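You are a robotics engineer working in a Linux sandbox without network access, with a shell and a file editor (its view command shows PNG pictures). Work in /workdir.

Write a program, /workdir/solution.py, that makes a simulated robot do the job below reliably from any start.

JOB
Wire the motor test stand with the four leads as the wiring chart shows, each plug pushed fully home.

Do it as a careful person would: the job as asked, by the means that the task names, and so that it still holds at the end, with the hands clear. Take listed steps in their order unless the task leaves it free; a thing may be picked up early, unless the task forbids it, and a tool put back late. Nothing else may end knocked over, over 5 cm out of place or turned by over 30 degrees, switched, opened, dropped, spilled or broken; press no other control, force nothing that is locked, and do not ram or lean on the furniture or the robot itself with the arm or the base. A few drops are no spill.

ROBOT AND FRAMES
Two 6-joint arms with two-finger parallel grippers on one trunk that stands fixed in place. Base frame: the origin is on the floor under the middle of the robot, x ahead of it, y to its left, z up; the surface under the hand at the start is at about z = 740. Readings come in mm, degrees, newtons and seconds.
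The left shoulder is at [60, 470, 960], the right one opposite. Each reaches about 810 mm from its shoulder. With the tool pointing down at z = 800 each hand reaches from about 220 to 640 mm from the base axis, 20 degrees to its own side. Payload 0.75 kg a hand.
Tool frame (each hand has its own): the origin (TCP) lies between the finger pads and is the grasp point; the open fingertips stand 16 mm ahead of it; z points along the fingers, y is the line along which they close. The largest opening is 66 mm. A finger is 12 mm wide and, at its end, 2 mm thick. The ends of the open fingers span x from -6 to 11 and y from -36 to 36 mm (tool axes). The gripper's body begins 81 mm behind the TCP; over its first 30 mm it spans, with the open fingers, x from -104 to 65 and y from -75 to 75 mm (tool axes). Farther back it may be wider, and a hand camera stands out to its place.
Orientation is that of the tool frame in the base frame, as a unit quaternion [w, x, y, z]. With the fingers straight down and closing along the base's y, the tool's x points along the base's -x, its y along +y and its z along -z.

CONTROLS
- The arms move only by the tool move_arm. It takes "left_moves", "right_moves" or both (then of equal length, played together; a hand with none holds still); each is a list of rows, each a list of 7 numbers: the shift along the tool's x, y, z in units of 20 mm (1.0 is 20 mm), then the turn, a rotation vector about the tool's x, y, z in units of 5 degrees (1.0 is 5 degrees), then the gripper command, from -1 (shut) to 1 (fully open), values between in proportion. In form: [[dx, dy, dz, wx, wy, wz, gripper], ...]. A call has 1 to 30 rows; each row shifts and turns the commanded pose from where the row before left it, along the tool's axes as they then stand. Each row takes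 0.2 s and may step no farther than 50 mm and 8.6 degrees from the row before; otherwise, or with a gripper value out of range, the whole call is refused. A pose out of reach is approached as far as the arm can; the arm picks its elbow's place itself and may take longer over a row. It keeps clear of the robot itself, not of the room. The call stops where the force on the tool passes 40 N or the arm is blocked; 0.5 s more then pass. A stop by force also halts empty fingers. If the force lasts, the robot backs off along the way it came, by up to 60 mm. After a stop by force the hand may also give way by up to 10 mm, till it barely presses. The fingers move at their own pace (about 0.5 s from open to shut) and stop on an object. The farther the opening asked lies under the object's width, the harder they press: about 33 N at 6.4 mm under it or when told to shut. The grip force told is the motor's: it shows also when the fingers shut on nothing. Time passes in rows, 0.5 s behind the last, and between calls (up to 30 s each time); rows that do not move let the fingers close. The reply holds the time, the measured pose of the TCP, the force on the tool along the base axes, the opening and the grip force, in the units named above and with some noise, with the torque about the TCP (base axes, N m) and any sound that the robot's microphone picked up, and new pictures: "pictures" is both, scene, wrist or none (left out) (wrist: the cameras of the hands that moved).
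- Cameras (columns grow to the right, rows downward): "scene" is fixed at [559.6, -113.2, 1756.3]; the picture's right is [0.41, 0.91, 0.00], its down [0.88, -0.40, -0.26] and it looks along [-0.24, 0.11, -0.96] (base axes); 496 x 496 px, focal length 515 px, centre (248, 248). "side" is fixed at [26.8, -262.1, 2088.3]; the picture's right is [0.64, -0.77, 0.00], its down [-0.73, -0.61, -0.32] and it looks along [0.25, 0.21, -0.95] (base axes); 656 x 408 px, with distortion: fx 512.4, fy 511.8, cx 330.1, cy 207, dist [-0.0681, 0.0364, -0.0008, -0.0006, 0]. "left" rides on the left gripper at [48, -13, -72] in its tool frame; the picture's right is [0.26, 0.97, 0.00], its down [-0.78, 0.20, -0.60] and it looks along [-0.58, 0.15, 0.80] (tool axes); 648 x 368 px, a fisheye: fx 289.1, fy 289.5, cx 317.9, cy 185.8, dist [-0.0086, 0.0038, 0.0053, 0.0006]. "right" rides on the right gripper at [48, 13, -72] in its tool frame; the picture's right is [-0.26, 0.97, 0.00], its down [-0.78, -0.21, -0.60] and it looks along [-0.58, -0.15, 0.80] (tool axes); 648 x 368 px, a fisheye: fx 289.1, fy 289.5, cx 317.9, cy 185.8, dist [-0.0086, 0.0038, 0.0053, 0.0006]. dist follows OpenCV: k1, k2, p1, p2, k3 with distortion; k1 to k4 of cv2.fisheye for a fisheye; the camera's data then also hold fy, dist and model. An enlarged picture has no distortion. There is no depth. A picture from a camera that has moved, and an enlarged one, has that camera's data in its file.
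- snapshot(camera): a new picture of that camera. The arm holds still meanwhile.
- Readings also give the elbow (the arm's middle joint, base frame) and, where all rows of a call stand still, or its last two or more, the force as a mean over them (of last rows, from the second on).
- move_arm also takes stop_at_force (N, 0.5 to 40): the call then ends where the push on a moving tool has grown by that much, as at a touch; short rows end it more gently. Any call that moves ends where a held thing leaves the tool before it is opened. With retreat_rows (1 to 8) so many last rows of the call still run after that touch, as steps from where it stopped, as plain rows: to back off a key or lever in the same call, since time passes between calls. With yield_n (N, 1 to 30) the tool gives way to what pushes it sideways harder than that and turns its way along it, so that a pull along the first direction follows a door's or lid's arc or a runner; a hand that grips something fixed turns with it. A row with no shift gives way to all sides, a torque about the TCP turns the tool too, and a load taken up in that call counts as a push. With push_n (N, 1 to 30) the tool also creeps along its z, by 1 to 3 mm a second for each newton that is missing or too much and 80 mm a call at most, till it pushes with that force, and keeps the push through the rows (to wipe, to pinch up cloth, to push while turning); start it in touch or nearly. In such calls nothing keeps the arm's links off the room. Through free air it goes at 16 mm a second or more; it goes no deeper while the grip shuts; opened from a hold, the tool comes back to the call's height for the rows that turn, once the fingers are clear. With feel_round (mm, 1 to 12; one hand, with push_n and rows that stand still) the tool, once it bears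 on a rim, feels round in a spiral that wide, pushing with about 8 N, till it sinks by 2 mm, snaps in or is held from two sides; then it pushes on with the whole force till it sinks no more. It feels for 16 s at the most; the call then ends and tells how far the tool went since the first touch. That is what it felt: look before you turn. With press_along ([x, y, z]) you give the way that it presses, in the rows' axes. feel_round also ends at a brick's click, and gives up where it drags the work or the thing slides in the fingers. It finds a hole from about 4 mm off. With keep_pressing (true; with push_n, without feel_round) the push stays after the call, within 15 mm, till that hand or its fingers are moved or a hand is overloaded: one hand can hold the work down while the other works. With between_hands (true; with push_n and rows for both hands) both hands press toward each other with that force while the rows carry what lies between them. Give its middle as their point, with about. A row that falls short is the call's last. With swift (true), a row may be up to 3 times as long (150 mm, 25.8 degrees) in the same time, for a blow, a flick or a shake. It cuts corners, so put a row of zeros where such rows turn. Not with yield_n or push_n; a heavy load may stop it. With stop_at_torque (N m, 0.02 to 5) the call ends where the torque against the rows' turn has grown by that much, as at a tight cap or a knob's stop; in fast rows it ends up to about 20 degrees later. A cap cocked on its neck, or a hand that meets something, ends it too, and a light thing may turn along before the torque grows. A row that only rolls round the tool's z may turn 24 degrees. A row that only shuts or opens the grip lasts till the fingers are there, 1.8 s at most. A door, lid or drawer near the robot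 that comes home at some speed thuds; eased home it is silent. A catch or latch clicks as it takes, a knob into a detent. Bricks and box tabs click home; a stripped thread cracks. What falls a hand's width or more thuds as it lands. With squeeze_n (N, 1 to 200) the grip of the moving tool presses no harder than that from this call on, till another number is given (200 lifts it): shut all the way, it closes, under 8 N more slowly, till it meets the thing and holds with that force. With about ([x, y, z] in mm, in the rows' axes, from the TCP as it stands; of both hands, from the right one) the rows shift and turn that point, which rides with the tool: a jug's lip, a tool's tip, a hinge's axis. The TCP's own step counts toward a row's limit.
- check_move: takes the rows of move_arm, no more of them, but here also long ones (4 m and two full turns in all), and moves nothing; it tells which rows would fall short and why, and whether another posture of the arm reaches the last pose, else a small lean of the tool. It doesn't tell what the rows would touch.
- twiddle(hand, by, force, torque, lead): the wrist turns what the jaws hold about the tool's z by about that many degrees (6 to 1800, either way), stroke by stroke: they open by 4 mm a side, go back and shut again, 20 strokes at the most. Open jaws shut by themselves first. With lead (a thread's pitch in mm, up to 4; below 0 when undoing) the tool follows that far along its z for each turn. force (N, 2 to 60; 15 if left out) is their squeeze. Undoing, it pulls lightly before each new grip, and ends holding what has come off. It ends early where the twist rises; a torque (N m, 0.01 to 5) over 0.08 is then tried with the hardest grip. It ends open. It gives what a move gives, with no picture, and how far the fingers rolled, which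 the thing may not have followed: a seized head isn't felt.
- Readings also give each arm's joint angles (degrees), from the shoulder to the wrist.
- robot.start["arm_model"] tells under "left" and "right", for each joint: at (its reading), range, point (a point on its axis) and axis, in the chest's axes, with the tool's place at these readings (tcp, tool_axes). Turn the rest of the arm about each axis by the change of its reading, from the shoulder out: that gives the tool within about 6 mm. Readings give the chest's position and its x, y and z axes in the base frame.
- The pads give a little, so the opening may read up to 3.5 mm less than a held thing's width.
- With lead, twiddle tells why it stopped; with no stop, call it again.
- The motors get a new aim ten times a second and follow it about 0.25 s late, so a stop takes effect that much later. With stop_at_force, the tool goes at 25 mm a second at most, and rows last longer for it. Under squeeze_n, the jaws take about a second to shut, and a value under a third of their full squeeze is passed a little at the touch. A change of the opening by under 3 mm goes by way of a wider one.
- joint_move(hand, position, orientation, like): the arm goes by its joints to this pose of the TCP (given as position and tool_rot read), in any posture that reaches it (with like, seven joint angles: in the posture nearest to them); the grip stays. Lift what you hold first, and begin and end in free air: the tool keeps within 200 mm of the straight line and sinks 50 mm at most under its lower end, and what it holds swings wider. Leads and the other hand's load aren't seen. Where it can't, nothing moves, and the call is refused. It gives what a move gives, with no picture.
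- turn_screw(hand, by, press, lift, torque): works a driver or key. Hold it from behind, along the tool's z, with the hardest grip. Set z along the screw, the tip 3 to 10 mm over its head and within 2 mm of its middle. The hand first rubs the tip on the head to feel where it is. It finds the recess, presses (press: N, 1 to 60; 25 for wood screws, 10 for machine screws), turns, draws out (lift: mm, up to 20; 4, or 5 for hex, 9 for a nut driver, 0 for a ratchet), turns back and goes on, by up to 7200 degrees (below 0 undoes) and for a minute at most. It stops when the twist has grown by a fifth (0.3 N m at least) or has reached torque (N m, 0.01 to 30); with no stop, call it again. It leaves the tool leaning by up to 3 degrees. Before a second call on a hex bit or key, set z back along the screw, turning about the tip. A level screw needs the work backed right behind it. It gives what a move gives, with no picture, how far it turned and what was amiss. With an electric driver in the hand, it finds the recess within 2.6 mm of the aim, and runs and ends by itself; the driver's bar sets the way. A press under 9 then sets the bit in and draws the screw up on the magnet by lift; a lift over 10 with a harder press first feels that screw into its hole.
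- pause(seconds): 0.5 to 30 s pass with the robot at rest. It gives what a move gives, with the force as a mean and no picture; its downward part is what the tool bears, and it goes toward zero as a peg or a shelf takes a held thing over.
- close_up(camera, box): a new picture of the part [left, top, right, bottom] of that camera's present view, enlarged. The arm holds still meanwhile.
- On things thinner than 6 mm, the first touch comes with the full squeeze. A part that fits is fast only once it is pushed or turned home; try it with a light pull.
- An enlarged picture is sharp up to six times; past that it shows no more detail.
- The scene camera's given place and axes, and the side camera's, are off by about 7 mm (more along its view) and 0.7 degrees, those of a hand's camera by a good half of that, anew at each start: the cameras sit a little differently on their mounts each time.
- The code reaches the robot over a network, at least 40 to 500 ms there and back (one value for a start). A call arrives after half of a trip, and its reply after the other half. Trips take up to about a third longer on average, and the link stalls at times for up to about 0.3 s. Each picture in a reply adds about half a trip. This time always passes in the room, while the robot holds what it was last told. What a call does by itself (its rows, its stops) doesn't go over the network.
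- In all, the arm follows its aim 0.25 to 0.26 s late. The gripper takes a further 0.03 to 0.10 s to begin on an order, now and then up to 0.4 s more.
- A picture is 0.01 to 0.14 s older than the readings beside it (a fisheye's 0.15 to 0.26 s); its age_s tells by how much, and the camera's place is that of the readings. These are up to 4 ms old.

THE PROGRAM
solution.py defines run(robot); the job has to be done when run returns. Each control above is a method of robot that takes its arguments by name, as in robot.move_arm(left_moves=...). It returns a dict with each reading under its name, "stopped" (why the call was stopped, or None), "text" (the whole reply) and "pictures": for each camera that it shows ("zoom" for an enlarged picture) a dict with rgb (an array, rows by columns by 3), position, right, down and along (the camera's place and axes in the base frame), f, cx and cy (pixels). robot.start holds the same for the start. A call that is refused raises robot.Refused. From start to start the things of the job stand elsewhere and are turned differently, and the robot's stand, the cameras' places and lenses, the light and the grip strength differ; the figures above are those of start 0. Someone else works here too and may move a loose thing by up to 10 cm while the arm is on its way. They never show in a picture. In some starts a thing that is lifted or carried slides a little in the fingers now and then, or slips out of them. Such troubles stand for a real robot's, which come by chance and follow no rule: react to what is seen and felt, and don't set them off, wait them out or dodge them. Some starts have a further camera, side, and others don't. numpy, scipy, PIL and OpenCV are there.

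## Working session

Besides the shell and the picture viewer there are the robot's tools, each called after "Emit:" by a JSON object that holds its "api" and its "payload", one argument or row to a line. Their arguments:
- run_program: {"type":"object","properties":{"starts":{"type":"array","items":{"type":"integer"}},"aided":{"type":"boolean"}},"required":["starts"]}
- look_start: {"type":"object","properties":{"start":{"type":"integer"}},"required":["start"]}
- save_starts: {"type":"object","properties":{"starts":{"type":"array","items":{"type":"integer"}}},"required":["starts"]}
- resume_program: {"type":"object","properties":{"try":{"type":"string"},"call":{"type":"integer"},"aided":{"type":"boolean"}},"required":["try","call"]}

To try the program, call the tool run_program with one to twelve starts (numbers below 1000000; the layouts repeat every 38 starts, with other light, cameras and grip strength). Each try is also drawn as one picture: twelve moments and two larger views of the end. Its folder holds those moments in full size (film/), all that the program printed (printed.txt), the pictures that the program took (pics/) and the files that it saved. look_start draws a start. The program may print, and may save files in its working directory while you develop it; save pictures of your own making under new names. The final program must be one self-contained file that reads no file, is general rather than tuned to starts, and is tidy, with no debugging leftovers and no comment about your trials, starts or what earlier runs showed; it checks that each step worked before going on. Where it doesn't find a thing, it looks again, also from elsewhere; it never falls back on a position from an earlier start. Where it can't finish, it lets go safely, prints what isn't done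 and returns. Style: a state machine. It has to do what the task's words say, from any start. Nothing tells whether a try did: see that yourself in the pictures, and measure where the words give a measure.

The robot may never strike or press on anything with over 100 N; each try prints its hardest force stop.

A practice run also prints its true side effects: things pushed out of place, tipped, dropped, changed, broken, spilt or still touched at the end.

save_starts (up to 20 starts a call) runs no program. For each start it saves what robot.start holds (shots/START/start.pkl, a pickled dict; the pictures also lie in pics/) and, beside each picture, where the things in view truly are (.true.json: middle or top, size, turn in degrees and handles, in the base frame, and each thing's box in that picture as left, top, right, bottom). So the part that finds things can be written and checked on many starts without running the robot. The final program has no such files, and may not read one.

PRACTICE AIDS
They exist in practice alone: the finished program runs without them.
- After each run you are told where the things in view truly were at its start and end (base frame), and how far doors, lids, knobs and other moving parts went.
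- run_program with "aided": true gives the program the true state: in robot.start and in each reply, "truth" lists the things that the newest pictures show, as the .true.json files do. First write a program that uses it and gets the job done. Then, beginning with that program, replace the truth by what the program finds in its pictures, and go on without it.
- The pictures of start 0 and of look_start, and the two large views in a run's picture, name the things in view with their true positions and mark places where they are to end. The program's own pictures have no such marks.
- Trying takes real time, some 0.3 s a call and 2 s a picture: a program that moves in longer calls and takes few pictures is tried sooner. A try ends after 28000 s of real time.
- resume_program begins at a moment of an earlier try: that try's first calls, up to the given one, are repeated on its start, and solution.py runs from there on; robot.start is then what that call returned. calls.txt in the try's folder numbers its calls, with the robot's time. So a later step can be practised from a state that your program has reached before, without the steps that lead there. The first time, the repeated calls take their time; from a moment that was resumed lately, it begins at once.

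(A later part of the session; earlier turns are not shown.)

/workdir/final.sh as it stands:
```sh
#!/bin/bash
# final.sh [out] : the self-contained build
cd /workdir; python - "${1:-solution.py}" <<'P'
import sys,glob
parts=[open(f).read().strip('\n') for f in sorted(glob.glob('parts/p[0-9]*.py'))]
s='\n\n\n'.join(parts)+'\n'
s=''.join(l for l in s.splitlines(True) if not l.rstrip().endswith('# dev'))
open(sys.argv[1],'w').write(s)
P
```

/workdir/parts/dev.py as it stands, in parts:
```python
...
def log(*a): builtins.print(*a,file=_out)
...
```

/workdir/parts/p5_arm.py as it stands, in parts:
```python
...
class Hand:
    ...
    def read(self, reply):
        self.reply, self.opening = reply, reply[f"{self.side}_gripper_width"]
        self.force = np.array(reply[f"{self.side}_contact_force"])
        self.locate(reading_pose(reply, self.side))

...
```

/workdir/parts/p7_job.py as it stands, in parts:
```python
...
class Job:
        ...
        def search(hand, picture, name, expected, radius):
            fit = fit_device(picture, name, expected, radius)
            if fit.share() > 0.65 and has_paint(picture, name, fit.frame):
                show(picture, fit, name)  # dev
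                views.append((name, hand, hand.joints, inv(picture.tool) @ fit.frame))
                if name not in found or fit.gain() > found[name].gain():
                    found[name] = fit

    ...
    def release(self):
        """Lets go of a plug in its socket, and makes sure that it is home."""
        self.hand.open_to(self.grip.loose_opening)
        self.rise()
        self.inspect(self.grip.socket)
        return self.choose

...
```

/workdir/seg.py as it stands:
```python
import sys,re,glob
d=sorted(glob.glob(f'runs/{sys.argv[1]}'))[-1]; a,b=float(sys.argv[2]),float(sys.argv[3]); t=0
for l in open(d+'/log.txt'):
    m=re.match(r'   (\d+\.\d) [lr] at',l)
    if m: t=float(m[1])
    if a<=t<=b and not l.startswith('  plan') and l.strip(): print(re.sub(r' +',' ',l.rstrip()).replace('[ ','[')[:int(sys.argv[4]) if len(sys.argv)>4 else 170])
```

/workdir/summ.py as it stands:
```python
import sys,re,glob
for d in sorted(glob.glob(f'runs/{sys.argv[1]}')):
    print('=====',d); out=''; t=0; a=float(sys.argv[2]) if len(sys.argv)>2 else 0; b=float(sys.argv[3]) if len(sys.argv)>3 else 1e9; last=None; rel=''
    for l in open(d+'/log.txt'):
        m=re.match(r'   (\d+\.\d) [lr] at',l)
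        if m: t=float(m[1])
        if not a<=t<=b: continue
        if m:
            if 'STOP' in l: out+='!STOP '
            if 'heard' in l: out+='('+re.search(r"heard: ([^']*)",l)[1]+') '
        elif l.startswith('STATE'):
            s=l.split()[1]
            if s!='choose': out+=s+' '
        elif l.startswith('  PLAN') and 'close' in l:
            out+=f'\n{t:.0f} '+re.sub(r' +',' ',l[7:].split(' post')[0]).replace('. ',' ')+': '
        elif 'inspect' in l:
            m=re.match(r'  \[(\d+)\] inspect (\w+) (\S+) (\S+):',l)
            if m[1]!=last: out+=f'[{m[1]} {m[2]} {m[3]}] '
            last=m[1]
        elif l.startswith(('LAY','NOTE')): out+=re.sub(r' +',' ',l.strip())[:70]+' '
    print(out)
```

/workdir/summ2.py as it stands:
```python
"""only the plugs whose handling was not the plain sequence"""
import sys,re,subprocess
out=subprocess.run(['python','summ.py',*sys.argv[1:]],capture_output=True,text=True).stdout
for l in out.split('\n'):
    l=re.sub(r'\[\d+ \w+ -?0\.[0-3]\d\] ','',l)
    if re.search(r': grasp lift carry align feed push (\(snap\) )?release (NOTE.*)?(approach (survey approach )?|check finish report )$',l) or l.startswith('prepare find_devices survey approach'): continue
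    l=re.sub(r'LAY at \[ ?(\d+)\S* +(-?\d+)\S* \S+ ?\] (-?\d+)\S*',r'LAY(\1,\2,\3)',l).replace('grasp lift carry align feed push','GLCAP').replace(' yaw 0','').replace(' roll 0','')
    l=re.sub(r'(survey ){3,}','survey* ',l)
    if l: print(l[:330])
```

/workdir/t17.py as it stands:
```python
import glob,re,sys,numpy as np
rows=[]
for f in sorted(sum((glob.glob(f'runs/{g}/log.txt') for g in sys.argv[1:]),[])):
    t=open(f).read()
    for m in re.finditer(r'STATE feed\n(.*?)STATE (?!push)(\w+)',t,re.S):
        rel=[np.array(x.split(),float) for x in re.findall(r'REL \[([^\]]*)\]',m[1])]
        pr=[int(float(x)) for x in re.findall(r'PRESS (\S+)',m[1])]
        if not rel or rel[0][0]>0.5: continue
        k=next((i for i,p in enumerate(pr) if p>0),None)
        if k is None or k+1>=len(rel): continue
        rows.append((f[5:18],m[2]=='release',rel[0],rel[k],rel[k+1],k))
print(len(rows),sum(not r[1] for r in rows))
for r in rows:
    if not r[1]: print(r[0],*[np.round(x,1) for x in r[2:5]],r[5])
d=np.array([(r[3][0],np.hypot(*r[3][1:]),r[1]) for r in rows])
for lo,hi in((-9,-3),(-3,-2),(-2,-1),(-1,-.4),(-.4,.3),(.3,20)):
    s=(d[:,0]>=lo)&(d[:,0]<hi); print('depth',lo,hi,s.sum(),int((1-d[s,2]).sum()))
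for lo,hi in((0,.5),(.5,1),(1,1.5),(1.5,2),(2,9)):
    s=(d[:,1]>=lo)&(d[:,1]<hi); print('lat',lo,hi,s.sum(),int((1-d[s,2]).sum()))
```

```bash
cd /workdir; python summ2.py '042*' | cut -c1-330; python t17.py '042*'; grep -c "PRESS 0" runs/042*/log.txt | cut -d: -f2 | xargs
```

```text
===== runs/042_start113
===== runs/042_start134
432 yellow [480 198 747.] -> servo t0f0 left SHIFT st -8 op 30 dep 3.0 roll -10 tilt -20 hind 0.0 cost 12.8: grasp lift lay_down let_go approach 
458 yellow [479 201 746.] -> servo t1f1 left SHIFT st -8 op 30 dep 3.0 roll -10 tilt -20 hind 0.0 cost 14.1: grasp lift lay_down LAY(415,217,83) approach 
713 green [ 294 -376 745.] -> motor t0f0 right direct st -17 op 37 dep 3.3 tilt 20 hind 0.0 cost 0.0: grasp lift lay_down let_go approach 
740 green [ 301 -375 745.] -> motor t1f1 right direct st -17 op 37 dep 3.3 tilt 20 hind 0.0 cost 1.6: GLCAP (snap) release [167 green 0.49] check [168 green 0.44] finish report 
===== runs/042_start138
101 grey [411 250 744.] -> jog b t0f0 left direct st -17 op 35 dep 4.8 tilt 20 hind 0.0 cost 0.0: GLCAP (snap) release survey approach 
310 orange [412 92 751.] -> servo t0f0 right direct st -17 op 35 dep 6.2 tilt 27 hind 0.0 cost 0.4: grasp lift carry align feed withdraw align feed push (snap) release approach 
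===== runs/042_start141
549 yellow [ 242 -276 746.] -> motor t0f0 right direct st -17 op 30 dep 2.3 roll -7 tilt 20 hind 0.0 cost 2.8: GLCAP (snap) release survey approach 
649 green [ 221 -206 744.] -> motor t0f0 right RAKE-17 st -48 op 8 dep -1.0.0 tilt -20 yaw 121.6896333000742 hind 0.0 cost 5.6: rake approach 
===== runs/042_start145
606 green [275 242 746.] -> servo t0f0 left direct st -17 op 37 dep 3.3 tilt 20 hind 0.0 cost 0.0: grasp lift carry align feed withdraw align feed push (snap) release check finish report 
===== runs/042_start149
109 orange [429 26 749.] -> servo t0f0 right direct st -17 op 35 dep 5.7 tilt 34 hind 0.0 cost 0.8: grasp lift lay_down let_go approach 
130 orange [433 24 748.] -> servo t1f1 right direct st -22 op 35 dep 4.5 roll -7 tilt 20 hind 0.0 cost 2.2: grasp lift lay_down LAY(390,57,85) approach approach 
555 yellow [358 203 747.] -> servo t0f0 left SHIFT st -42.5 op 23 dep 6.3 tilt 14 hind 4.0 cost 14.4: grasp let_go approach 
578 yellow [357 202 747.] -> servo t1f1 left SHIFT st -42.5 op 23 dep 6.3 tilt -14 yaw 180 hind 3.0 cost 14.8: grasp lift lay_down LAY(340,174,78) approach 
601 yellow [341 160 748.] -> servo t2f0 left direct st -17 op 30 dep 4.3 tilt 20 hind 0.0 cost 0.0: GLCAP (snap) release survey approach 
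691 green [ 217 -219 744.] -> motor t0f0 right RAKE-17 st -48 op 8 dep -1.0.0 tilt -36 yaw 95.94805546590128 hind 0.0 cost 6.1: rake approach 
===== runs/042_start154
===== runs/042_start158
64 0
depth -9 -3 0 0
depth -3 -2 0 0
depth -2 -1 12 0
depth -1 -0.4 23 0
depth -0.4 0.3 26 0
depth 0.3 20 3 0
lat 0 0.5 19 0
lat 0.5 1 24 0
lat 1 1.5 16 0
lat 1.5 2 5 0
lat 2 9 0 0
22 23 34 23 29 22 28 22
```

```bash
cd /workdir && ./final.sh /tmp/final.py && wc /tmp/final.py && awk '{l=length($0); if(l>120)a++; if(l>130)b++; if(l>140)c++} END{print a,b,c}' /tmp/final.py; which black ruff yapf autopep8 pyflakes flake8 pylint; python -m pyflakes --version; python --version; grep -n "dev\b" /tmp/final.py | head; python seg.py 042_start134 770 800 150 | grep -v "both: share" | head -30; python seg.py 042_start149 108 160 150 | head -60
```

```text
 1564 10195 82848 /tmp/final.py
79 42 21
Python 3.13.15
 773.0 r at [494.1 -274.6 786.9] 4 err [0.8 0.3 0.1] F [-8.9 -3. 2. ] w 21.8 g 33.1
STATE feed
REL [-2.36 0.17 0.05] [-0.04 0.3 0.11] held [-17.49 -0.21 17.32] [-0.11 -0.01 -0.61]
PRESS 0
 776.3 r at [495.9 -274.7 787.2] 4 err [1. 0. 0.3] F [-5.2 -1.7 2.3] w 21.8 g 32.6
REL [-0.78 0.14 0.33] [0.22 0.16 0.04] held [-17.48 -0.21 17.34] [-0.15 0.05 -0.61]
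STATE push
PRESS 3
 779.6 r at [497.3 -275.4 787. ] 4 err [1.1 -0.7 0.2] F [-8.4 -2.7 2.2] w 21.8 g 32.9
REL [0.88 -0.47 0.12] [0.17 -0.04 0.31] held [-17.44 -0.2 17.38] [-0.15 0.15 -0.58]
PRESS 6
 782.9 r at [500.3 -275.3 787. ] 4 err [2.2 -0.4 0.1] F [-12.9 -3.2 0.9] w 21.8 g 32.9
REL [3.76 -0.25 0.1 ] [0.46 -0.17 0.21] held [-17.41 -0.2 17.38] [-0.18 0.23 -0.59]
PRESS 9
 786.2 r at [501.9 -275.4 786.8] 4 err [0.8 0. -0.3] F [-9. 0.5 2.3] w 21.8 g 33.2
REL [5.63 -0.24 0.04] [0.34 -0.39 0.62] held [-17.41 -0.21 17.43] [-0.17 0.27 -0.57]
PRESS 11
 789.5 r at [504.2 -275.7 786.9] 4 err [1.3 -0.5 -0.2] F [-15.8 -2.6 3. ] w 21.8 g 33.3
REL [8.02 -0.34 -0.35] [0.15 -0.03 0.4 ] held [-17.31 -0.3 17.73] [-0.48 0.77 -0.72]
PRESS 13
 793.2 r at [506.7 -275.8 786.7] 4 err [1.7 -0.4 -0.1] F [-15. -0.4 2.8] w 21.8 g 33.1 ['heard: snap']
REL [10.19 -0.57 -2.89] [0.1 2.83 0.19] held [-16.39 -0.51 19.51] [-0.75 4.08 -1.07]
PRESS 10
 796.9 r at [506.5 -275.6 785.1] 4 err [0.3 0.1 -0.1] F [-10.9 2. 9.1] w 21.8 g 33.4
REL [10.28 -0.25 0.24] [0.84 -3.62 0.81] held [-17.39 -0.23 17.38] [-0.17 0.23 -0.62]
PRESS 0
 108.8 r at [396.9 -9.5 939.2] 11 err [-4.2 3.5 -3.4] F [-5.9 -8.9 -0.6] w 65.9 g 0.0
 [25] orange 0.98: share 0.91 n 188 cost 0.0 [429.8 42.6 748.4] hd 87.1 [-0.4 0.4]
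STATE choose
 PLAN orange [429. 26. 749.] -> servo t0f0 right direct st -17 op 35 dep 5.7 roll 0 tilt 34 yaw 0 hind 0.0 cost 0.8 post 2.4 close
STATE grasp
 112.9 r at [430.8 13.4 880.8] 8 err [2.3 -3.3 -0.2] F [0.5 0.5 3.5] w 52.0 g 0.2
 114.4 r at [428. 16.9 801.5] 4 err [-0.4 0.2 0.4] F [1.7 0.9 3.6] w 52.0 g 0.0
 [26] orange 0.99: share 0.90 n 284 cost 0.0 [426.6 41.8 749.6] hd 86.8 [-0.2 0.8]
 117.0 r at [427.6 17.4 799.9] 1 err [-0.9 0.7 -1.2] F [2.4 1.8 2. ] w 35.0 g 0.0
 118.1 r at [425.6 17. 773.1] 2 err [0.4 1.1 1.8] F [1.6 0.6 3.7] w 35.0 g 0.1
 120.0 r at [423.6 15.9 756.9] 6 err [-1.6 0. -0.4] F [-7.4 -8. 5.9] w 35.0 g 0.0
 [27] orange 0.91: share 0.84 n 304 cost 0.0 [427. 42.3 749.4] hd 86.6 [-0.7 0.7]
 122.9 r at [426.5 15.6 756.4] 3 err [1. -0.8 -0.7] F [-6.7 -6.3 4.4] w 35.0 g 0.2
GRASP error [-0.77 -1.09 -0.73]
 123.9 r at [426.5 16. 756.6] 1 err [1. -0.4 -0.5] F [-9.4 -7.3 5.4] w 19.8 g 26.5
STATE lift
 125.4 r at [425.8 7.2 819.4] 4 err [-0.2 1.2 0.7] F [8.7 9.8 -4.7] w 0.0 g 20.2
STATE lay_down
STATE let_go
 126.5 r at [425.9 5.9 818.8] 1 err [-0.1 -0. 0.2] F [7.7 9.2 -5.1] w 35.0 g 0.1
 128.0 r at [425.5 -3.2 889.4] 4 err [0.2 -0.3 -0.6] F [0.7 1. -6. ] w 35.0 g 0.1
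STATE approach
 130.3 r at [398.6 -20.3 944.4] 8 err [-0.3 -0.5 0.9] F [-8.1 -12.9 -3. ] w 65.9 g 0.1
 [28] orange 0.95: share 0.91 n 181 cost 0.1 [433.9 41.2 748.3] hd 85.9 [-0.4 0.4]
STATE choose
 PLAN orange [433. 24. 748.] -> servo t1f1 right direct st -22 op 35 dep 4.5 roll -7 tilt 20 yaw 0 hind 0.0 cost 2.2 post 3.2 close
STATE grasp
 134.3 r at [424.9 13.7 883.5] 6 err [-0.3 -0.7 0. ] F [-0.7 1.1 4. ] w 52.0 g 0.0
 135.8 r at [425.8 15.2 804.2] 4 err [0.6 0.9 0.6] F [0.7 1.6 2.9] w 52.0 g 0.1
 [29] orange 0.99: share 0.91 n 321 cost 0.0 [430.4 42. 749.2] hd 85.8 [-0.4 0.4]
 138.4 r at [426.1 15.2 803.3] 1 err [0.9 0.9 -0.3] F [-0.9 0. 3.7] w 35.0 g 0.0
 139.5 r at [426. 13.6 773.8] 2 err [0.6 -1.2 0.1] F [-2.1 -0.6 3.5] w 35.0 g 0.1
 141.2 r at [426.5 15.6 759.9] 5 err [-0.6 0.9 0.2] F [-8.1 -10.4 3.5] w 35.0 g 0.0
 [30] orange 0.95: share 0.89 n 325 cost 0.0 [430.1 42. 749.6] hd 85.8 [-0.4 0.4]
GRASP error [0.81 0.34 -0.03]
 143.8 r at [427.5 16.4 760.2] 1 err [0.4 1.7 0.4] F [-5.9 -6.5 4.4] w 20.2 g 25.8
STATE lift
 145.3 r at [418.9 6.8 820.8] 4 err [-0.4 -0.1 -0.9] F [9.5 12.7 -4.8] w 20.2 g 26.4
 [31] held: share 0.87 n 289 cost 0.3 [421.9 32.3 810.6] hd 85.2 [-5. 0.2]
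HELD [2.07 0.81 -0.61] [-1.1 -0.28 0.25]
STATE lay_down
LAY at [390. 57.27 750.5 ] 85.21634964322377
 148.7 r at [386. 31.9 774.9] 5 err [-1.4 1. 1.5] F [0. -0.2 3.7] w 20.2 g 25.9
 150.3 r at [388.2 30.6 760.9] 5 err [0.8 -0.2 -0.5] F [0.9 1.9 3.8] w 20.2 g 25.8
 151.6 r at [389. 30.1 760.3] 1 err [1.5 -0.7 -1.1] F [0.9 1.2 3.5] w 35.0 g 0.1
 153.7 r at [387.1 24. 888.6] 7 err [-0.6 -0.8 -1.4] F [0. 1.6 -5.6] w 35.0 g 0.1
STATE approach
 155.4 r at [364. 1.9 943.8] 5 err [0.1 -0. 0.3] F [1.7 2.3 -4.8] w 65.9 g 0.0
 [32] orange 0.97: share 0.91 n 192 cost 0.0 [392.4 57.5 748.3] hd 86.5 [-0.4 0.3]
STATE choose
 PLAN grey [288. 314. 743.] -> jog b t0f0 left direct st -17 op 35 dep 4.8 roll 0 tilt 20 yaw 0 hind 0.0 cost 0.0 post 3.5
STATE approachwhich: no black in (/usr/local/sbin:/usr/local/bin:/usr/sbin:/usr/bin:/sbin:/bin)
which: no ruff in (/usr/local/sbin:/usr/local/bin:/usr/sbin:/usr/bin:/sbin:/bin)
which: no yapf in (/usr/local/sbin:/usr/local/bin:/usr/sbin:/usr/bin:/sbin:/bin)
which: no autopep8 in (/usr/local/sbin:/usr/local/bin:/usr/sbin:/usr/bin:/sbin:/bin)
which: no pyflakes in (/usr/local/sbin:/usr/local/bin:/usr/sbin:/usr/bin:/sbin:/bin)
which: no flake8 in (/usr/local/sbin:/usr/local/bin:/usr/sbin:/usr/bin:/sbin:/bin)
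which: no pylint in (/usr/local/sbin:/usr/local/bin:/usr/sbin:/usr/bin:/sbin:/bin)
python3.13: No module named pyflakes
```

```bash
cd /workdir && cat > t18.py <<'E'
import glob,re,sys,numpy as np
H=dict(orange=11.4,yellow=11.35,green=10.6,grey=11.15)
rows=[]
for f in sorted(sum((glob.glob(f'runs/{g}/log.txt') for g in sys.argv[1:]),[])):
    t=open(f).read()
    for m in re.finditer(r'STATE push\n((?:(?!STATE).)*?)STATE release(.*?)STATE',t,re.S):
        rel=[float(x.split()[0]) for x in re.findall(r'REL \[([^\]]*)\]',m[1])]
        pr=[int(float(x)) for x in re.findall(r'PRESS (\S+)',m[1])]
        i=re.search(r'inspect (\w+) (\S+)',m[2])
        if i: rows.append((f[5:18],i[1],H[i[1]]-rel[-1],float(i[2]),np.round(H[i[1]]-np.array(rel[-4:]),2),pr[-5:-1],'snap' in m[1]))
for c in H:
    d=np.array([r[2:4] for r in rows if r[1]==c]); print(c,len(d),np.percentile(d[:,0],[5,25,50,75,95]).round(2),np.percentile(d[:,1],[5,25,50,75,95]).round(2),np.corrcoef(d.T)[0,1].round(2))
for r in rows:
    if r[2]>.22 or r[3]>.25: print(r[0],r[1],'%.2f %.2f'%r[2:4],*r[4:])
E
python t18.py '036*' '041*' '042*'
```

```text
orange 48 [0.09 0.2  0.26 0.34 0.53] [-0.08 -0.01  0.04  0.08  0.17] 0.45
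yellow 51 [0.01 0.14 0.2  0.22 0.33] [-0.04  0.01  0.04  0.05  0.13] 0.37
green 50 [-0.09 -0.03  0.05  0.11  0.21] [-0.08 -0.02  0.03  0.11  0.35] 0.38
grey 49 [-0.68 -0.56 -0.48 -0.41 -0.33] [-0.19 -0.1  -0.03  0.02  0.08] 0.0
036_start72/l orange 0.23 -0.04 [7.08 5.04 0.26 0.23] [6, 9, 11, 10] True
036_start74/l yellow 0.25 0.01 [5.27 4.25 0.33 0.25] [9, 11, 13, 10] True
036_start75/l orange 0.39 0.09 [6.02 4.2  0.52 0.39] [6, 9, 11, 10] True
036_start75/l orange 0.76 0.09 [6.25 3.48 0.92 0.76] [6, 9, 11, 13] True
036_start75/l yellow 0.26 0.05 [6.32 4.17 0.31 0.26] [6, 9, 11, 10] True
036_start76/l orange 0.34 0.16 [5.81 4.27 0.41 0.34] [6, 9, 11, 10] True
036_start76/l orange 0.39 0.16 [6.   4.08 0.42 0.39] [6, 9, 11, 10] True
036_start80/l orange 0.25 0.06 [4.94 1.67 0.36 0.25] [9, 11, 13, 10] False
036_start84/l orange 0.28 0.07 [4.93 1.2  0.34 0.28] [9, 11, 13, 10] True
036_start84/l orange 0.38 0.28 [5.15 4.02 0.46 0.38] [9, 11, 13, 10] True
036_start84/l yellow 0.37 0.18 [6.14 4.5  0.65 0.37] [6, 9, 11, 10] True
036_start86/l orange 0.40 0.15 [6.1  4.29 0.51 0.4 ] [6, 9, 11, 10] True
036_start86/l orange 0.36 0.08 [6.44 4.38 0.38 0.36] [6, 9, 11, 10] True
036_start86/l yellow 0.23 -0.05 [4.72 1.53 0.22 0.23] [9, 11, 13, 10] False
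036_start99/l orange 0.28 0.05 [6.23 4.83 0.48 0.28] [6, 9, 11, 10] True
036_start99/l orange 0.29 0.17 [6.19 4.36 0.32 0.29] [6, 9, 11, 10] True
036_start99/l green 0.09 0.67 [4.85 1.56 0.14 0.09] [9, 11, 13, 10] False
041_start110/ yellow 0.37 0.02 [4.54 1.93 0.41 0.37] [9, 11, 13, 10] True
041_start112/ orange 0.23 -0.02 [4.57 1.34 0.26 0.23] [9, 11, 13, 10] True
041_start112/ orange 0.29 0.09 [5.07 3.02 0.3  0.29] [9, 11, 13, 10] True
041_start113/ orange 0.24 0.00 [6.18 4.31 0.37 0.24] [6, 9, 11, 10] True
041_start113/ orange 0.33 -0.09 [5.07 3.41 0.35 0.33] [9, 11, 13, 10] True
041_start117/ orange 0.23 0.04 [5.38 3.24 0.3  0.23] [9, 11, 13, 10] True
041_start117/ orange 0.28 -0.03 [4.73 0.81 0.3  0.28] [9, 11, 13, 10] True
041_start123/ orange 0.30 0.03 [4.85 2.27 0.38 0.3 ] [9, 11, 13, 10] True
041_start123/ orange 0.23 0.07 [4.92 1.27 0.28 0.23] [9, 11, 13, 10] True
041_start123/ yellow 0.29 0.13 [5.46 3.04 0.35 0.29] [9, 11, 13, 10] True
041_start128/ orange 0.62 0.26 [4.99 1.82 0.67 0.62] [9, 11, 13, 10] False
041_start128/ green 0.00 0.63 [5.01 1.03 0.08 0.  ] [6, 9, 11, 10] True
041_start75/l orange 0.34 0.05 [6.89 4.6  0.38 0.34] [6, 9, 11, 10] True
041_start75/l orange 0.52 -0.03 [7.54 4.56 0.66 0.52] [6, 9, 11, 10] True
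042_start113/ orange 0.28 0.05 [5.94 4.17 0.43 0.28] [6, 9, 11, 10] True
042_start113/ orange 0.53 0.03 [6.41 4.95 0.71 0.53] [6, 9, 11, 10] True
042_start134/ orange 0.49 0.03 [4.58 1.02 0.57 0.49] [11, 13, 13, 10] True
042_start134/ orange 0.23 0.06 [5.43 4.31 0.34 0.23] [9, 11, 13, 10] True
042_start134/ yellow 0.24 0.04 [6.17 4.59 0.27 0.24] [6, 9, 11, 10] True
042_start134/ yellow 0.30 0.10 [5.31 1.76 0.33 0.3 ] [9, 11, 13, 10] False
042_start134/ green 0.32 0.49 [4.97 2.58 0.41 0.32] [9, 11, 13, 10] True
042_start138/ orange 0.28 -0.01 [4.46 0.68 0.31 0.28] [9, 11, 10, 10] True
042_start138/ orange 0.30 -0.01 [6.33 4.5  0.5  0.3 ] [6, 9, 11, 10] True
042_start138/ yellow 0.24 0.01 [5.51 1.55 0.28 0.24] [9, 11, 13, 10] True
042_start138/ yellow 0.26 0.04 [6.25 4.36 0.35 0.26] [6, 9, 11, 10] True
042_start141/ orange 0.24 0.13 [6.29 4.47 0.37 0.24] [6, 9, 11, 10] True
042_start141/ orange 0.35 0.11 [6.35 4.51 0.44 0.35] [6, 9, 11, 10] True
042_start141/ yellow 0.37 0.07 [5.41 2.36 0.37 0.37] [9, 11, 13, 10] True
042_start145/ orange 0.27 0.01 [6.18 4.34 0.42 0.27] [6, 9, 11, 10] True
042_start149/ yellow 0.28 0.03 [4.58 0.71 0.31 0.28] [9, 11, 10, 10] True
042_start154/ orange 0.23 0.01 [4.96 1.06 0.25 0.23] [9, 11, 13, 10] True
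042_start158/ yellow 0.27 0.05 [5.89 2.75 0.29 0.27] [9, 11, 13, 10] True
```

```bash
cd /workdir && for f in parts/p*.py; do awk -v f=${f:6:2} 'length($0)>120 && $0 !~ /# dev$/ {print f":"NR": "$0}' $f; done
```

```text
p2:14:     return np.array([(x, side * y, FINGERTIP - back) for x, y in ((far, inner), (near, inner), (near, outer), (far, outer))])
p2:66:             groups.append((self.boot.seen_edges(eye)[0], DARK, [(self.body, frame, -0.3), (self.cable, frame, 0), *screens]))
p2:88:         self.boxes = [np.array([(front, -width / 2, -self.SOCKET_HEIGHT), (120, width / 2, top)]) for front, top in ((0, self.TOP), (48, 88))]
p2:94:         labels = [self.on_top([10.1, 46], 11.25, y) for y in sockets.values()] + [self.on_top([15.1, name_width], 32.3, 0)]
p2:113:     "servo drive": DeviceShape(254, 120, {"orange": -90, "yellow": -30, "green": 30, "grey": 90}, (0.32, 0.33, 0.39), BRIGHT),
p3:70:             "yellow": [(-blue - 0.3) / 0.1, (0.04 - 0.25 * blue - red) / 0.08, (red + 0.18) / 0.08, (level - 0.26) / 0.06],
p3:75:         return {name: np.clip(0.5 + 0.5 * np.min(each, axis=0), 0, 1).astype(np.float32) for name, each in tests.items()}
p3:82:         return {colour: cv2.morphologyEx((self.masks[colour] > 0.5).astype(np.uint8), cv2.MORPH_OPEN, disc) for colour in PLUGS}
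p3:90:         maps = [strength * np.clip(6 * np.cos(direction - k * np.pi / 8) - 4.8, 0, 1).astype(np.float32) for k in range(16)]
p4:11:     fits = [fit_edges(picture, model, start, expected, picture.tool, spread, [16, 9, 6, 4]) for start in starts or [expected]]
p4:29:     return fit_edges(picture, PLUGS[colour].edges, start, start, start @ pose(MIDDLE), spread, reaches, picture.masks[colour])
p4:36:     marks = marks_of(picture, frame, [(outline, RIM, [(shape.boot, frame, 0.4), (shape.tip, frame, 0.2), *picture.fingers(3)])], 2 * scale)
p4:39:     rim = sample(mask, marks.pixels[:, None] + np.array([-3.5, -1.5, 1.5, 4])[:, None] * scale * marks.inward[:, None]).mean(axis=0)
p4:94:         return pose(self.middle, heading(self.fit.frame) * Z) @ pose(turn=pitch * (self.close and abs(pitch) > 5) * Y) @ pose(-MIDDLE)
p4:109:     starts = [max((moved(frame @ pose(along * X), farther * sight) for along in (-6, -3, 0, 3, 6) for farther in (-30, -15, 0, 8)), key=rating)
p4:119:         found += [plug_at(picture, colour, point) for point in thick_spots(picture, colour, screens) if norm((point - middle)[:2]) < radius]
p4:122:         rolled = [Plug(colour, fit_plug(picture, colour, best.frame @ pose(turn=roll * X)), picture) for roll in (0, 45, 90, 135)]
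p4:134:     starts = [frame @ pose(MIDDLE + (along, 0, up), pitch * Y) @ pose(-MIDDLE) for along in (-5, 0, 5) for up in (-4, 2) for pitch in (-20, 0, 20)]
p5:43:         self.tool = pose(model["tcp"] + chest, Rotation.from_matrix(np.array(model["tool_axes"]).T).as_rotvec(degrees=True))
p5:87:         return joints if np.all(np.abs(joints - self.limits.mean(axis=1)) < np.ptp(self.limits, axis=1) / 2 - 8) else None
p5:163:             self.read(self.robot.joint_move(hand=self.side, position=tool[:3, 3].tolist(), orientation=orientation.tolist(), like=like.tolist()))
p5:172:             self.friction_lead = np.where(np.abs(change) > 0.03, self.chain.dead_band(goal) * np.sign(change), self.friction_lead)
p5:235:         """An enlarged picture of what lies within the radius of this point. Pictures come late, so the arm settles first."""
p5:253:         fits = [fit_edges(picture, finger_edges, start, picture.tool, picture.camera, [5, 5, 5, 0.4, 0.4, 0.4], [16, 9, 5, 4])
p6:21:     """A socket, with what has been tried to get its plug in: the grips that failed, the places it has lain, the ways it was rolled over."""
p6:41:         self.sockets = [Socket(name, colour, frame @ pose(y * Y)) for name, frame in devices.items() for colour, y in DEVICES[name].sockets.items()]
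p6:42:         self.obstacles = [(np.eye(4), ROBOT_PLATE)] + [(inv(frame), box) for name, frame in devices.items() for box in DEVICES[name].boxes]
p6:47:         return sorted((socket for socket in self.sockets if socket.colour == colour), key=lambda socket: socket.frame[1, 3])
p6:64:         plugs = [(inv(socket.frame), PLUG_IN_SOCKET) for socket in self.sockets if socket.home and abs(socket.frame[1, 3] - tool[1, 3]) < 100]
p6:78:         seen = picture.shows(points) & ~picture.hidden(points, [*screens, *picture.fingers(2), *PLUGS[plug.colour].screens(plug.fit.frame, 1.5)[:3]])
p6:133:         return frame @ pose((self.station, self.aside, 0), self.roll * X) @ tool_pose((up - self.depth) * Z, self.yaw, self.tilt) @ pose(-FINGERTIP * Z)
p6:156:     if np.isinf(cost) or np.isinf(pose_cost(stand, hand, near, grip.opening, 0)) or hand.chain.posture(hand.chain.drawn_in(moved(near, 80 * Z))) is None:
p6:184:              (False, [BOOT_STATION], (14, 28), (0, 180), [roll for roll in rolls if abs(roll) > 20 or not plug.on_side])]
p6:186:         kinds.append((True, (-17, -22, -13, -26), (20, 15, 10, 27, 34), [0], [roll for roll in range(-35, 36, 7) if abs(roll - plug.lean) < 25]))
p6:196:                 depth, bite = fingertip_depth(plug, station, opening, roll, tilt, 6.5 if raised else 2 if direct else 0.5)
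p6:198:                 cost += base + 0.06 * abs(tilt - 20 * direct) + 0.05 * abs(roll) + 0.1 * skew * direct + yaw / 180 + 0.4 * max(0, 6 - bite)
p6:199:                 cost += sum(max(0, 1.2 - (abs(each.roll - roll) + abs(each.tilt - tilt) + abs(each.yaw - yaw)) / 25) for each in failed)
p6:201:                     yield Grip(plug, socket, hand, tilt, opening, station, min(depth, 8), roll, yaw, direct, around.covered, hindrance, cost, turnover)
p6:205:     """The ways to rake a plug that lies along the robot's plate into the open; after a miss, from farther along its cable."""
p6:209:     for hand, tilt, station, gap in itertools.product(hands, (-20, -28, -36), (-48, -70, -100, -130, -170), (13, 17, 22)):
p6:210:         cost = 5 + 2 * misses + 0.03 * abs(tilt) + 0.025 * abs(station + 48 + 45 * misses) + max(0, 13 - station / 20 - gap) / 3
p6:212:             yield Grip(plug, socket, hand, tilt, 8, station, plug.size[1] / 2 - 8, yaw=-heading(plug.frame), direct=False,
p6:219:         grips = [Grip(plug, socket, hand, tilt, plug.size[0] + 14, cost=0.06 * abs(tilt - 20)) for hand in hands for tilt in (15, 20, 27, 34)]
p6:238:     for x, y, turn in itertools.product(np.arange(290, stand.front - 90, 25), now[1, 3] + np.arange(-200, 201, 25), range(-90, 91, 30)):
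p6:244:             places.append((20 * crowding + 3 * used + 0.012 * norm(frame[:2, 3] - now[:2, 3]) + 0.01 * (abs(turn) + abs(heading(frame))), frame))
p6:249:         if tool[2, 2] > -0.55 or pose_cost(stand, hand, tool, grip.loose_opening, 20) > 1 or not hand.chain.glides(hand.tool, tool):
p6:251:         if any(grip_cost(stand, Grip(grip.plug, socket, each, tilt, 36), frame) < 2.5 for each in hands for tilt in (20, 30)):
p6:254:     return min(reachable, key=lambda frame: norm(frame[:2, 3] - socket.frame[:2, 3]) + abs(heading(frame)), default=None)
p7:17:         errors = [inv(standing(*places[name])) @ hand.chain.forward(joints + offsets[hand])[0] @ seen for name, hand, joints, seen in views]
p7:18:         return np.r_[np.ravel([np.r_[error[:3, 3] / 2, turn_of(error) / 0.6] for error in errors]), values[:12] / np.tile([0.7] * 3 + [3] * 3, 2)]
p7:95:         self.plugs = [each for each in self.plugs if each.colour != plug.colour or norm((each.middle - plug.middle)[:2]) > 30] + [plug]
p7:100:         free = [socket for socket in self.stand.pair(plug.colour) if not socket.home and socket not in map(self.stand.holder, twins)]
p7:114:         buried = sum(-40 < plug.middle[1] - right.frame[1, 3] < span + 40 and plug.middle[0] > self.stand.front - 100 - span / 4
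p7:116:         order = -2 if right.home or left.home else 2 * buried + span / 150 + norm(grip.plug.middle - grip.socket.frame[:3, 3]) / 500
p7:117:         return order + np.clip(grip.hindrance - 1.5, 0, 3.5) + 0.8 * len(grip.socket.failed) + 0.2 * grip.direct - 1.0 * grip.plug.close
p7:136:         return place(inv(self.device @ self.grip.socket.on_device) @ self.hand.tool @ self.held, PLUGS[self.grip.plug.colour].tip_length * X)
p7:143:         return self.device @ self.grip.socket.on_device @ pose(tip - PLUGS[self.grip.plug.colour].tip_length * X) @ inv(self.held)
p7:148:         return self.hand.chain.posture(tool) is not None and self.stand.clearance(tool, self.hand.opening) > 1 and tool[2, 2] < -0.66
p7:155:         return self.hand.press(target, self.joint_lead, force * self.device[:3, 0], place(self.hand.tool @ self.held, length * X))
p7:161:             hand = max(self.hands, key=lambda each: each.chain.spare_reach(view_pose(centre, distance, yaw, 10)) + 60 * (each is self.hand))
p7:163:             device = fit_device(picture, socket.device, self.stand.devices[socket.device], 15, PLUGS[colour].screens(socket.frame, 3)[:1])
p7:165:             plug = max((Plug(colour, fit_plug(picture, colour, start, (8, 0.5, 0.2, 1, 1, 1)), picture, True) for start in starts), key=Plug.quality)
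p7:212:         for hand, name, (yaw, tilt, distance) in itertools.product(self.hands[::-1], list(found), ((0, 20, 280), (35, 32, 330), (-35, 32, 330))):
p7:215:                 search(hand, self.view(hand, centre, distance, yaw, tilt, DEVICES[name].width / 2 + 45), name, best(name), 65)
p7:230:                 grid = corners(np.arange(x - 130, min(x + 130, self.stand.front), 3), y * hand.sign + aside + np.arange(-150, 150, 3), [TABLE + 4])
p7:233:                 here = [plug_at(picture, colour, point) for colour in PLUGS if not all(socket.home for socket in self.stand.pair(colour))
p7:234:                         for point in thick_spots(picture, colour, screens) if 160 < point[0] < self.stand.front + 60 and abs(point[1]) < 600]
p7:253:         self.plans = {key: self.plans[key] if key in self.plans else best_grip(self.stand, self.hands, *key) for key in wanted}
p7:275:         tilt = next((tilt for tilt in (-10, 0, 10, 20) if hand.chain.spare_reach(view_pose(middle, 270, yaw, tilt)) > 10), 30)
p7:276:         seen = plug_near(self.view(hand, middle, 270, yaw, tilt, 80), self.grip.plug.colour, self.expected, 75, self.stand.screens())
p7:283:         """Sets the shut fingers behind the cable, as near to the plate as the robot lets them, and draws the plug out."""
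p7:316:             frame = closer.frame if closer and closer.fit.share() > 0.5 and not closer.on_side and norm(closer.middle - seen.middle) < 6 else frame
p7:321:         if not self.holding() or hand.opening > (13 if grip.station == BOOT_STATION else plug.size[0] + (1.5 if grip.direct else 6)):
p7:328:         """Lifts the plug, first drawing it out from under a lead that lies on it, and sees how it sits in the fingers."""
p7:353:         """Lines the plug up before its socket. The last stretch goes along the axis, so that all joints lead that way."""
p7:355:         if not (self.see_socket(15) and self.fits_socket() and all(hand.move(self.tool_for(-gap * X)) for gap in (24, 10))):
p7:413:         leads = KDTree(np.concatenate([points for colour, points in self.leads if colour != socket.colour] + [np.zeros((1, 2))]))
p7:419:         high = moved(hand.tool, max(0, CARRY_LEVEL - (hand.tool @ self.held)[2, 3]) * Z + min(0, self.stand.front - 65 - hand.tool[0, 3]) * X)
p7:437:             self.expected = last if self.in_socket() else pose([*last[:2, 3], TABLE + grip.plug.size[1] / 2], heading(last) * Z)
```

```bash
cd /workdir && ls && wc -l parts/p*.py && cat final.sh mk.sh && cp -r parts parts_old7 && awk 'length($0)>120 && $0 !~ /# dev$/ {print FILENAME":"FNR": "length($0)}' parts/p*.py | wc -l
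```

```text
base.py
caldev.py
calfin.py
calplug.py
cover.py
dv.py
e1.py
e2.py
e3.py
e4.py
e5.py
e6.py
e7.py
e8.py
e9.py
ed.py
final.sh
geo.py
kin.py
lad.py
log.txt
mk.sh
mont.py
moves020.pkl
ov.py
parts
parts_old1
parts_old2
parts_old3
parts_old4
parts_old5
parts_old6
pics
pics020.pkl
pushes.py
runs
seg.py
seqs.pkl
shots
solution.py
start0
summ.py
summ2.py
t.py
t1.py
t10.py
t11.py
t12.py
t13.py
t14.py
t15.py
t16.py
t17.py
t18.py
t2.py
t3.py
t4.py
t5.py
t6.py
t7.py
t8.py
t9.py
v
wd.py
  118 parts/p1_geometry.py
  116 parts/p2_models.py
  224 parts/p3_fit.py
  135 parts/p4_find.py
  260 parts/p5_arm.py
  254 parts/p6_plan.py
  470 parts/p7_job.py
 1577 total
#!/bin/bash
# final.sh [out] : the self-contained build
cd /workdir; python - "${1:-solution.py}" <<'P'
import sys,glob
parts=[open(f).read().strip('\n') for f in sorted(glob.glob('parts/p[0-9]*.py'))]
s='\n\n\n'.join(parts)+'\n'
s=''.join(l for l in s.splitlines(True) if not l.rstrip().endswith('# dev'))
open(sys.argv[1],'w').write(s)
P
#!/bin/bash
# mk.sh exp.py : development build
cd /workdir; python - "$@" <<'P'
import sys,glob
parts=[open(f).read() for f in sorted(glob.glob('parts/p[0-9]*.py'))]
s='\n\n'.join(parts)+'\n\n'+open('parts/dev.py').read()
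for f in sys.argv[1:]: s+='\n\n'+open(f).read()
s+='\n_run=run\ndef run(robot):\n    try: _run(robot)\n    except Cap: print("capped")\n    finally: save()\n'
open('solution.py','w').write(s)
P
79
```

```bash
cd /workdir && cat parts/p1_geometry.py parts/p2_models.py
```

```text
"""Wires the motor test stand: four leads, eight plugs, each pushed fully home.

The arms' readings are only roughly true, so all fine work is guided by the hand cameras: edge
models of the fingers, plugs and devices are fitted to enlarged pictures. Lengths are in mm and
angles in degrees; a pose is a 4 x 4 matrix.
"""
import contextlib
import itertools
from dataclasses import dataclass, field
from functools import cached_property, lru_cache, partial

import cv2
import numpy as np
from scipy.optimize import least_squares
from scipy.spatial import ConvexHull, KDTree
from scipy.spatial.transform import Rotation

# ---------------------------------------------------------------------------- geometry

X, Y, Z = np.eye(3)
inv = np.linalg.inv
norm = np.linalg.norm


def pose(shift=(0, 0, 0), turn=(0, 0, 0)):
    """The pose with this origin and this rotation vector."""
    result = np.eye(4)
    result[:3, :3] = cv2.Rodrigues(np.radians(np.array(turn, float)))[0]
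    result[:3, 3] = shift
    return result


def turn_of(frame):
    return Rotation.from_matrix(frame[:3, :3]).as_rotvec(degrees=True)


def heading(frame):
    """The direction of a pose's x axis, seen from above."""
    return np.degrees(np.arctan2(frame[1, 0], frame[0, 0]))


def place(frame, points):
    return np.asarray(points, float) @ frame[:3, :3].T + frame[:3, 3]


def moved(frame, shift):
    """The pose, shifted along the base's axes."""
    return pose(shift) @ frame


def unit(vectors):
    return vectors / np.maximum(norm(vectors, axis=-1, keepdims=True), 1e-9)


def wrapped(angle):
    return (angle + 180) % 360 - 180


def corners(*spans):
    return np.array(list(itertools.product(*spans)), float)


class Solid:
    """A convex body, with its faces' planes and its edges."""

    def __init__(self, points):
        self.points = np.array(points, float)
        hull = ConvexHull(self.points)
        self.planes = np.unique(hull.equations.round(5), axis=0)
        edges = [(np.intersect1d(hull.simplices[i], hull.simplices[j]), (i, j))
                 for i, others in enumerate(hull.neighbors) for j in others
                 if i < j and hull.equations[i, :3] @ hull.equations[j, :3] < 0.9995]
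        self.edges = self.points[np.array([ends for ends, _ in edges])]
        self.edge_faces = hull.equations[np.array([faces for _, faces in edges]), :3]

    def hides(self, eye, points, margin=0.0):
        """Which points lie behind the body, grown by the margin, as seen from the eye."""
        start = self.planes[:, :3] @ eye + self.planes[:, 3] - margin
        rate = (points - eye) @ self.planes[:, :3].T
        crossing = -start / np.where(np.abs(rate) < 1e-9, 1e-9, rate)
        enters = np.where(rate < 0, crossing, 0).max(axis=1)
        leaves = np.where(rate >= 0, crossing, 1).min(axis=1)
        return np.maximum(enters, 0) < np.minimum(leaves, 1)

    def seen_edges(self, eye):
        """The edges on the outline (the body lies on the side of edge x sight line), and the creases."""
        sight = self.edges[:, 0] - eye
        facing = (np.einsum("efk,ek->ef", self.edge_faces, sight) < 0).sum(axis=1)
        outline = self.edges[facing == 1].copy()
        side = np.cross(outline[:, 1] - outline[:, 0], outline[:, 0] - eye)
        wrong = np.einsum("ek,ek->e", side, self.points.mean(axis=0) - outline[:, 0]) < 0
        outline[wrong] = outline[wrong, ::-1]
        return outline, self.edges[facing == 2]


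def octagon(width, height, chamfer):
    y, z = width / 2, height / 2
    quarter = [(y, z - chamfer), (y - chamfer, z)]
    return np.array([(a * p, b * q) for a, b in corners((-1, 1), (-1, 1)) for p, q in quarter])


def outline_of(size, sides=24):
    """A circle (one number: its diameter) or a rectangle (two numbers), counterclockwise."""
    if len(size) == 2:
        return np.array([(1, 1), (-1, 1), (-1, -1), (1, -1)]) * np.array(size) / 2
    angles = np.arange(sides) * 2 * np.pi / sides
    return np.c_[np.cos(angles), np.sin(angles)] * size[0] / 2


def loft(*sections):
    """The convex body through these (x, cross-section) pairs."""
    return Solid(np.concatenate([np.c_[np.full(len(shape), x), shape] for x, shape in sections]))


def loop(points):
    """The edges of a closed polygon."""
    return np.stack([points, np.roll(points, -1, axis=0)], axis=1)

# ---------------------------------------------------------------------------- what the things look like

BRIGHT, DARK, EITHER, RIM, CREASE = range(5)
"""Kinds of edge: brighter or darker inside, of unknown contrast, and a plug's outline or crease."""

TABLE = 740.0
FINGERTIP = 16.0
FULL_OPENING = 66.0


def finger_section(side, back):
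    """A finger's corners this far behind its tip: far inner, near inner, near outer, far outer."""
    far, near, inner, outer = -5 - 0.36 * back, 5 + 0.189 * back, 0.099 * back - 0.11, 0.453 * back + 1.56
    return np.array([(x, side * y, FINGERTIP - back) for x, y in ((far, inner), (near, inner), (near, outer), (far, outer))])


FINGERS = {side: Solid(np.r_[finger_section(side, 0), finger_section(side, 70)]) for side in (-1, 1)}


@lru_cache(maxsize=64)
def hand_points(opening):
    """Points on the outside of a hand: its fingers, their rail, the camera and the housing."""
    fingers = [(max(x, -29), side * (opening / 2 + min(abs(y), 25)), z)
               for side in (-1, 1) for back in range(0, 89, 8) for x, y, z in finger_section(side, back)[2:]]
    rail = corners((-20, 20), np.linspace(-76, 76, 9), (-72, -100))
    return np.r_[fingers, rail, corners((40, 70), (-30, 30), (-62, -100)), corners((-110, -65), (-27, 27), (-92, -135))]


def finger_edges(picture, frame, reach):
    """The outline of both fingers' ends, as the hand's camera sees it."""
    edges = []
    for side in (-1, 1):
        tip, root = (finger_section(side, back) + side * Y * picture.opening / 2 for back in (0, 35))
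        path = np.array([root[0], tip[0], tip[1], tip[2], root[2]])[::-side]
        edges.append(loop(path)[:-1])
    return [(np.concatenate(edges), DARK, [])]


class PlugShape:
    """A plug. Its origin is the middle of the body's shoulder, and x points along the metal tip.

    Pushed home, its origin lies home_depth behind the device's face.
    """

    BODY, BOOT = 34.0, 12.0

    def __init__(self, width, height, tip, tip_length, boot, home_depth):
        self.width, self.height, self.tip_size, self.tip_length = width, height, np.array(tip, float), tip_length
        self.home_depth, self.oblong = home_depth, width > height
        end, middle = octagon(width - 5, height - 5, 1.7), octagon(width, height, 2.5)
        self.body = loft((0, end), (-2.5, middle), (2.5 - self.BODY, middle), (-self.BODY, end))
        self.tip = loft((0, outline_of(tip)), (tip_length, outline_of(tip)))
        self.boot = loft((-self.BODY, outline_of(boot[:1])), (-self.BODY - self.BOOT, outline_of(boot[1:])))
        self.cable = loft((-self.BODY - self.BOOT, outline_of([7])), (-self.BODY - self.BOOT - 25, outline_of([12])))

    def screens(self, frame, margin):
        return [(solid, frame, margin) for solid in (self.body, self.tip, self.boot, self.cable)]

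    def edges(self, picture, frame, reach, screens=()):
        eye, screens = place(inv(frame), picture.eye), [*screens, *picture.fingers(0.7)]
        outline, creases = self.body.seen_edges(eye)
        before_body = [(self.boot, frame, 0.4), (self.tip, frame, 0.2), (self.cable, frame, 0), *screens]
        groups = [(outline, RIM, before_body)]
        if reach < 17:
            groups.append((self.tip.seen_edges(eye)[0], EITHER, [(self.body, frame, 0.3), *screens]))
            groups.append((self.boot.seen_edges(eye)[0], DARK, [(self.body, frame, -0.3), (self.cable, frame, 0), *screens]))
        if reach < 10:
            groups.append((creases, CREASE, before_body))
        return groups


PLUGS = {
    "orange": PlugShape(21, 21, [12], 11, [11, 7.5], 0.4),
    "yellow": PlugShape(16, 16, [7], 11, [9.5, 5.7], 0.35),
    "green": PlugShape(23, 14, [14, 5], 10, [10, 6.5], 0.6),
    "grey": PlugShape(21, 17, [12, 8], 10.5, [9.7, 6], 0.65),
}


class DeviceShape:
    """A device. Its origin is the middle of its face at the sockets' height, and x points inward."""

    SOCKET_HEIGHT, TOP = 36.0, 30.4

    def __init__(self, width, name_width, sockets, paint, front_labels):
        self.width, self.sockets, self.paint = width, sockets, np.array(paint)
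        self.painted = corners([20.5], np.linspace(6 - width / 2, width / 2 - 6, 20), [self.TOP])
        self.boxes = [np.array([(front, -width / 2, -self.SOCKET_HEIGHT), (120, width / 2, top)]) for front, top in ((0, self.TOP), (48, 88))]
        self.solid = Solid(corners(*self.boxes[0].T))
        half = width / 2 - 4
        self.foot = np.array([[(0, -half, -33), (0, half, -33)]])
        self.groups = [(self.on_face(PLUGS[colour].tip_size + 0.95, y, 0), DARK) for colour, y in sockets.items()]
        self.groups += [(np.concatenate([self.on_face([46, 10], y, 21.1) for y in sockets.values()]), front_labels)]
        labels = [self.on_top([10.1, 46], 11.25, y) for y in sockets.values()] + [self.on_top([15.1, name_width], 32.3, 0)]
        self.groups += [(np.concatenate(labels), BRIGHT)]
        self.groups += [(np.array([[(x, -half, z), (x, half, z)] for x, z in ((0, 27.25), (2.9, self.TOP))]), EITHER)]

    @staticmethod
    def on_face(size, y, z):
        shape = outline_of(size, 16)[::-1] + (y, z)
        return loop(np.c_[np.zeros(len(shape)), shape])

    def on_top(self, size, x, y):
        return loop(np.c_[outline_of(size) + (x, y), np.full(4, self.TOP)])

    def edges(self, picture, frame, reach, screens=()):
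        screens = [*screens, *picture.fingers(1.0)]
        groups = self.groups + [(self.foot, DARK)] * (reach > 10)
        return [(edges, kind, screens) for edges, kind in groups]


DEVICES = {
    "servo drive": DeviceShape(254, 120, {"orange": -90, "yellow": -30, "green": 30, "grey": 90}, (0.32, 0.33, 0.39), BRIGHT),
    "motor block": DeviceShape(200, 120, {"green": -60, "yellow": 0, "orange": 60}, (0.8, 0.84, 0.94), EITHER),
    "jog box": DeviceShape(90, 76, {"grey": 0}, (1.0, 0.88, 0.33), EITHER),
}
```

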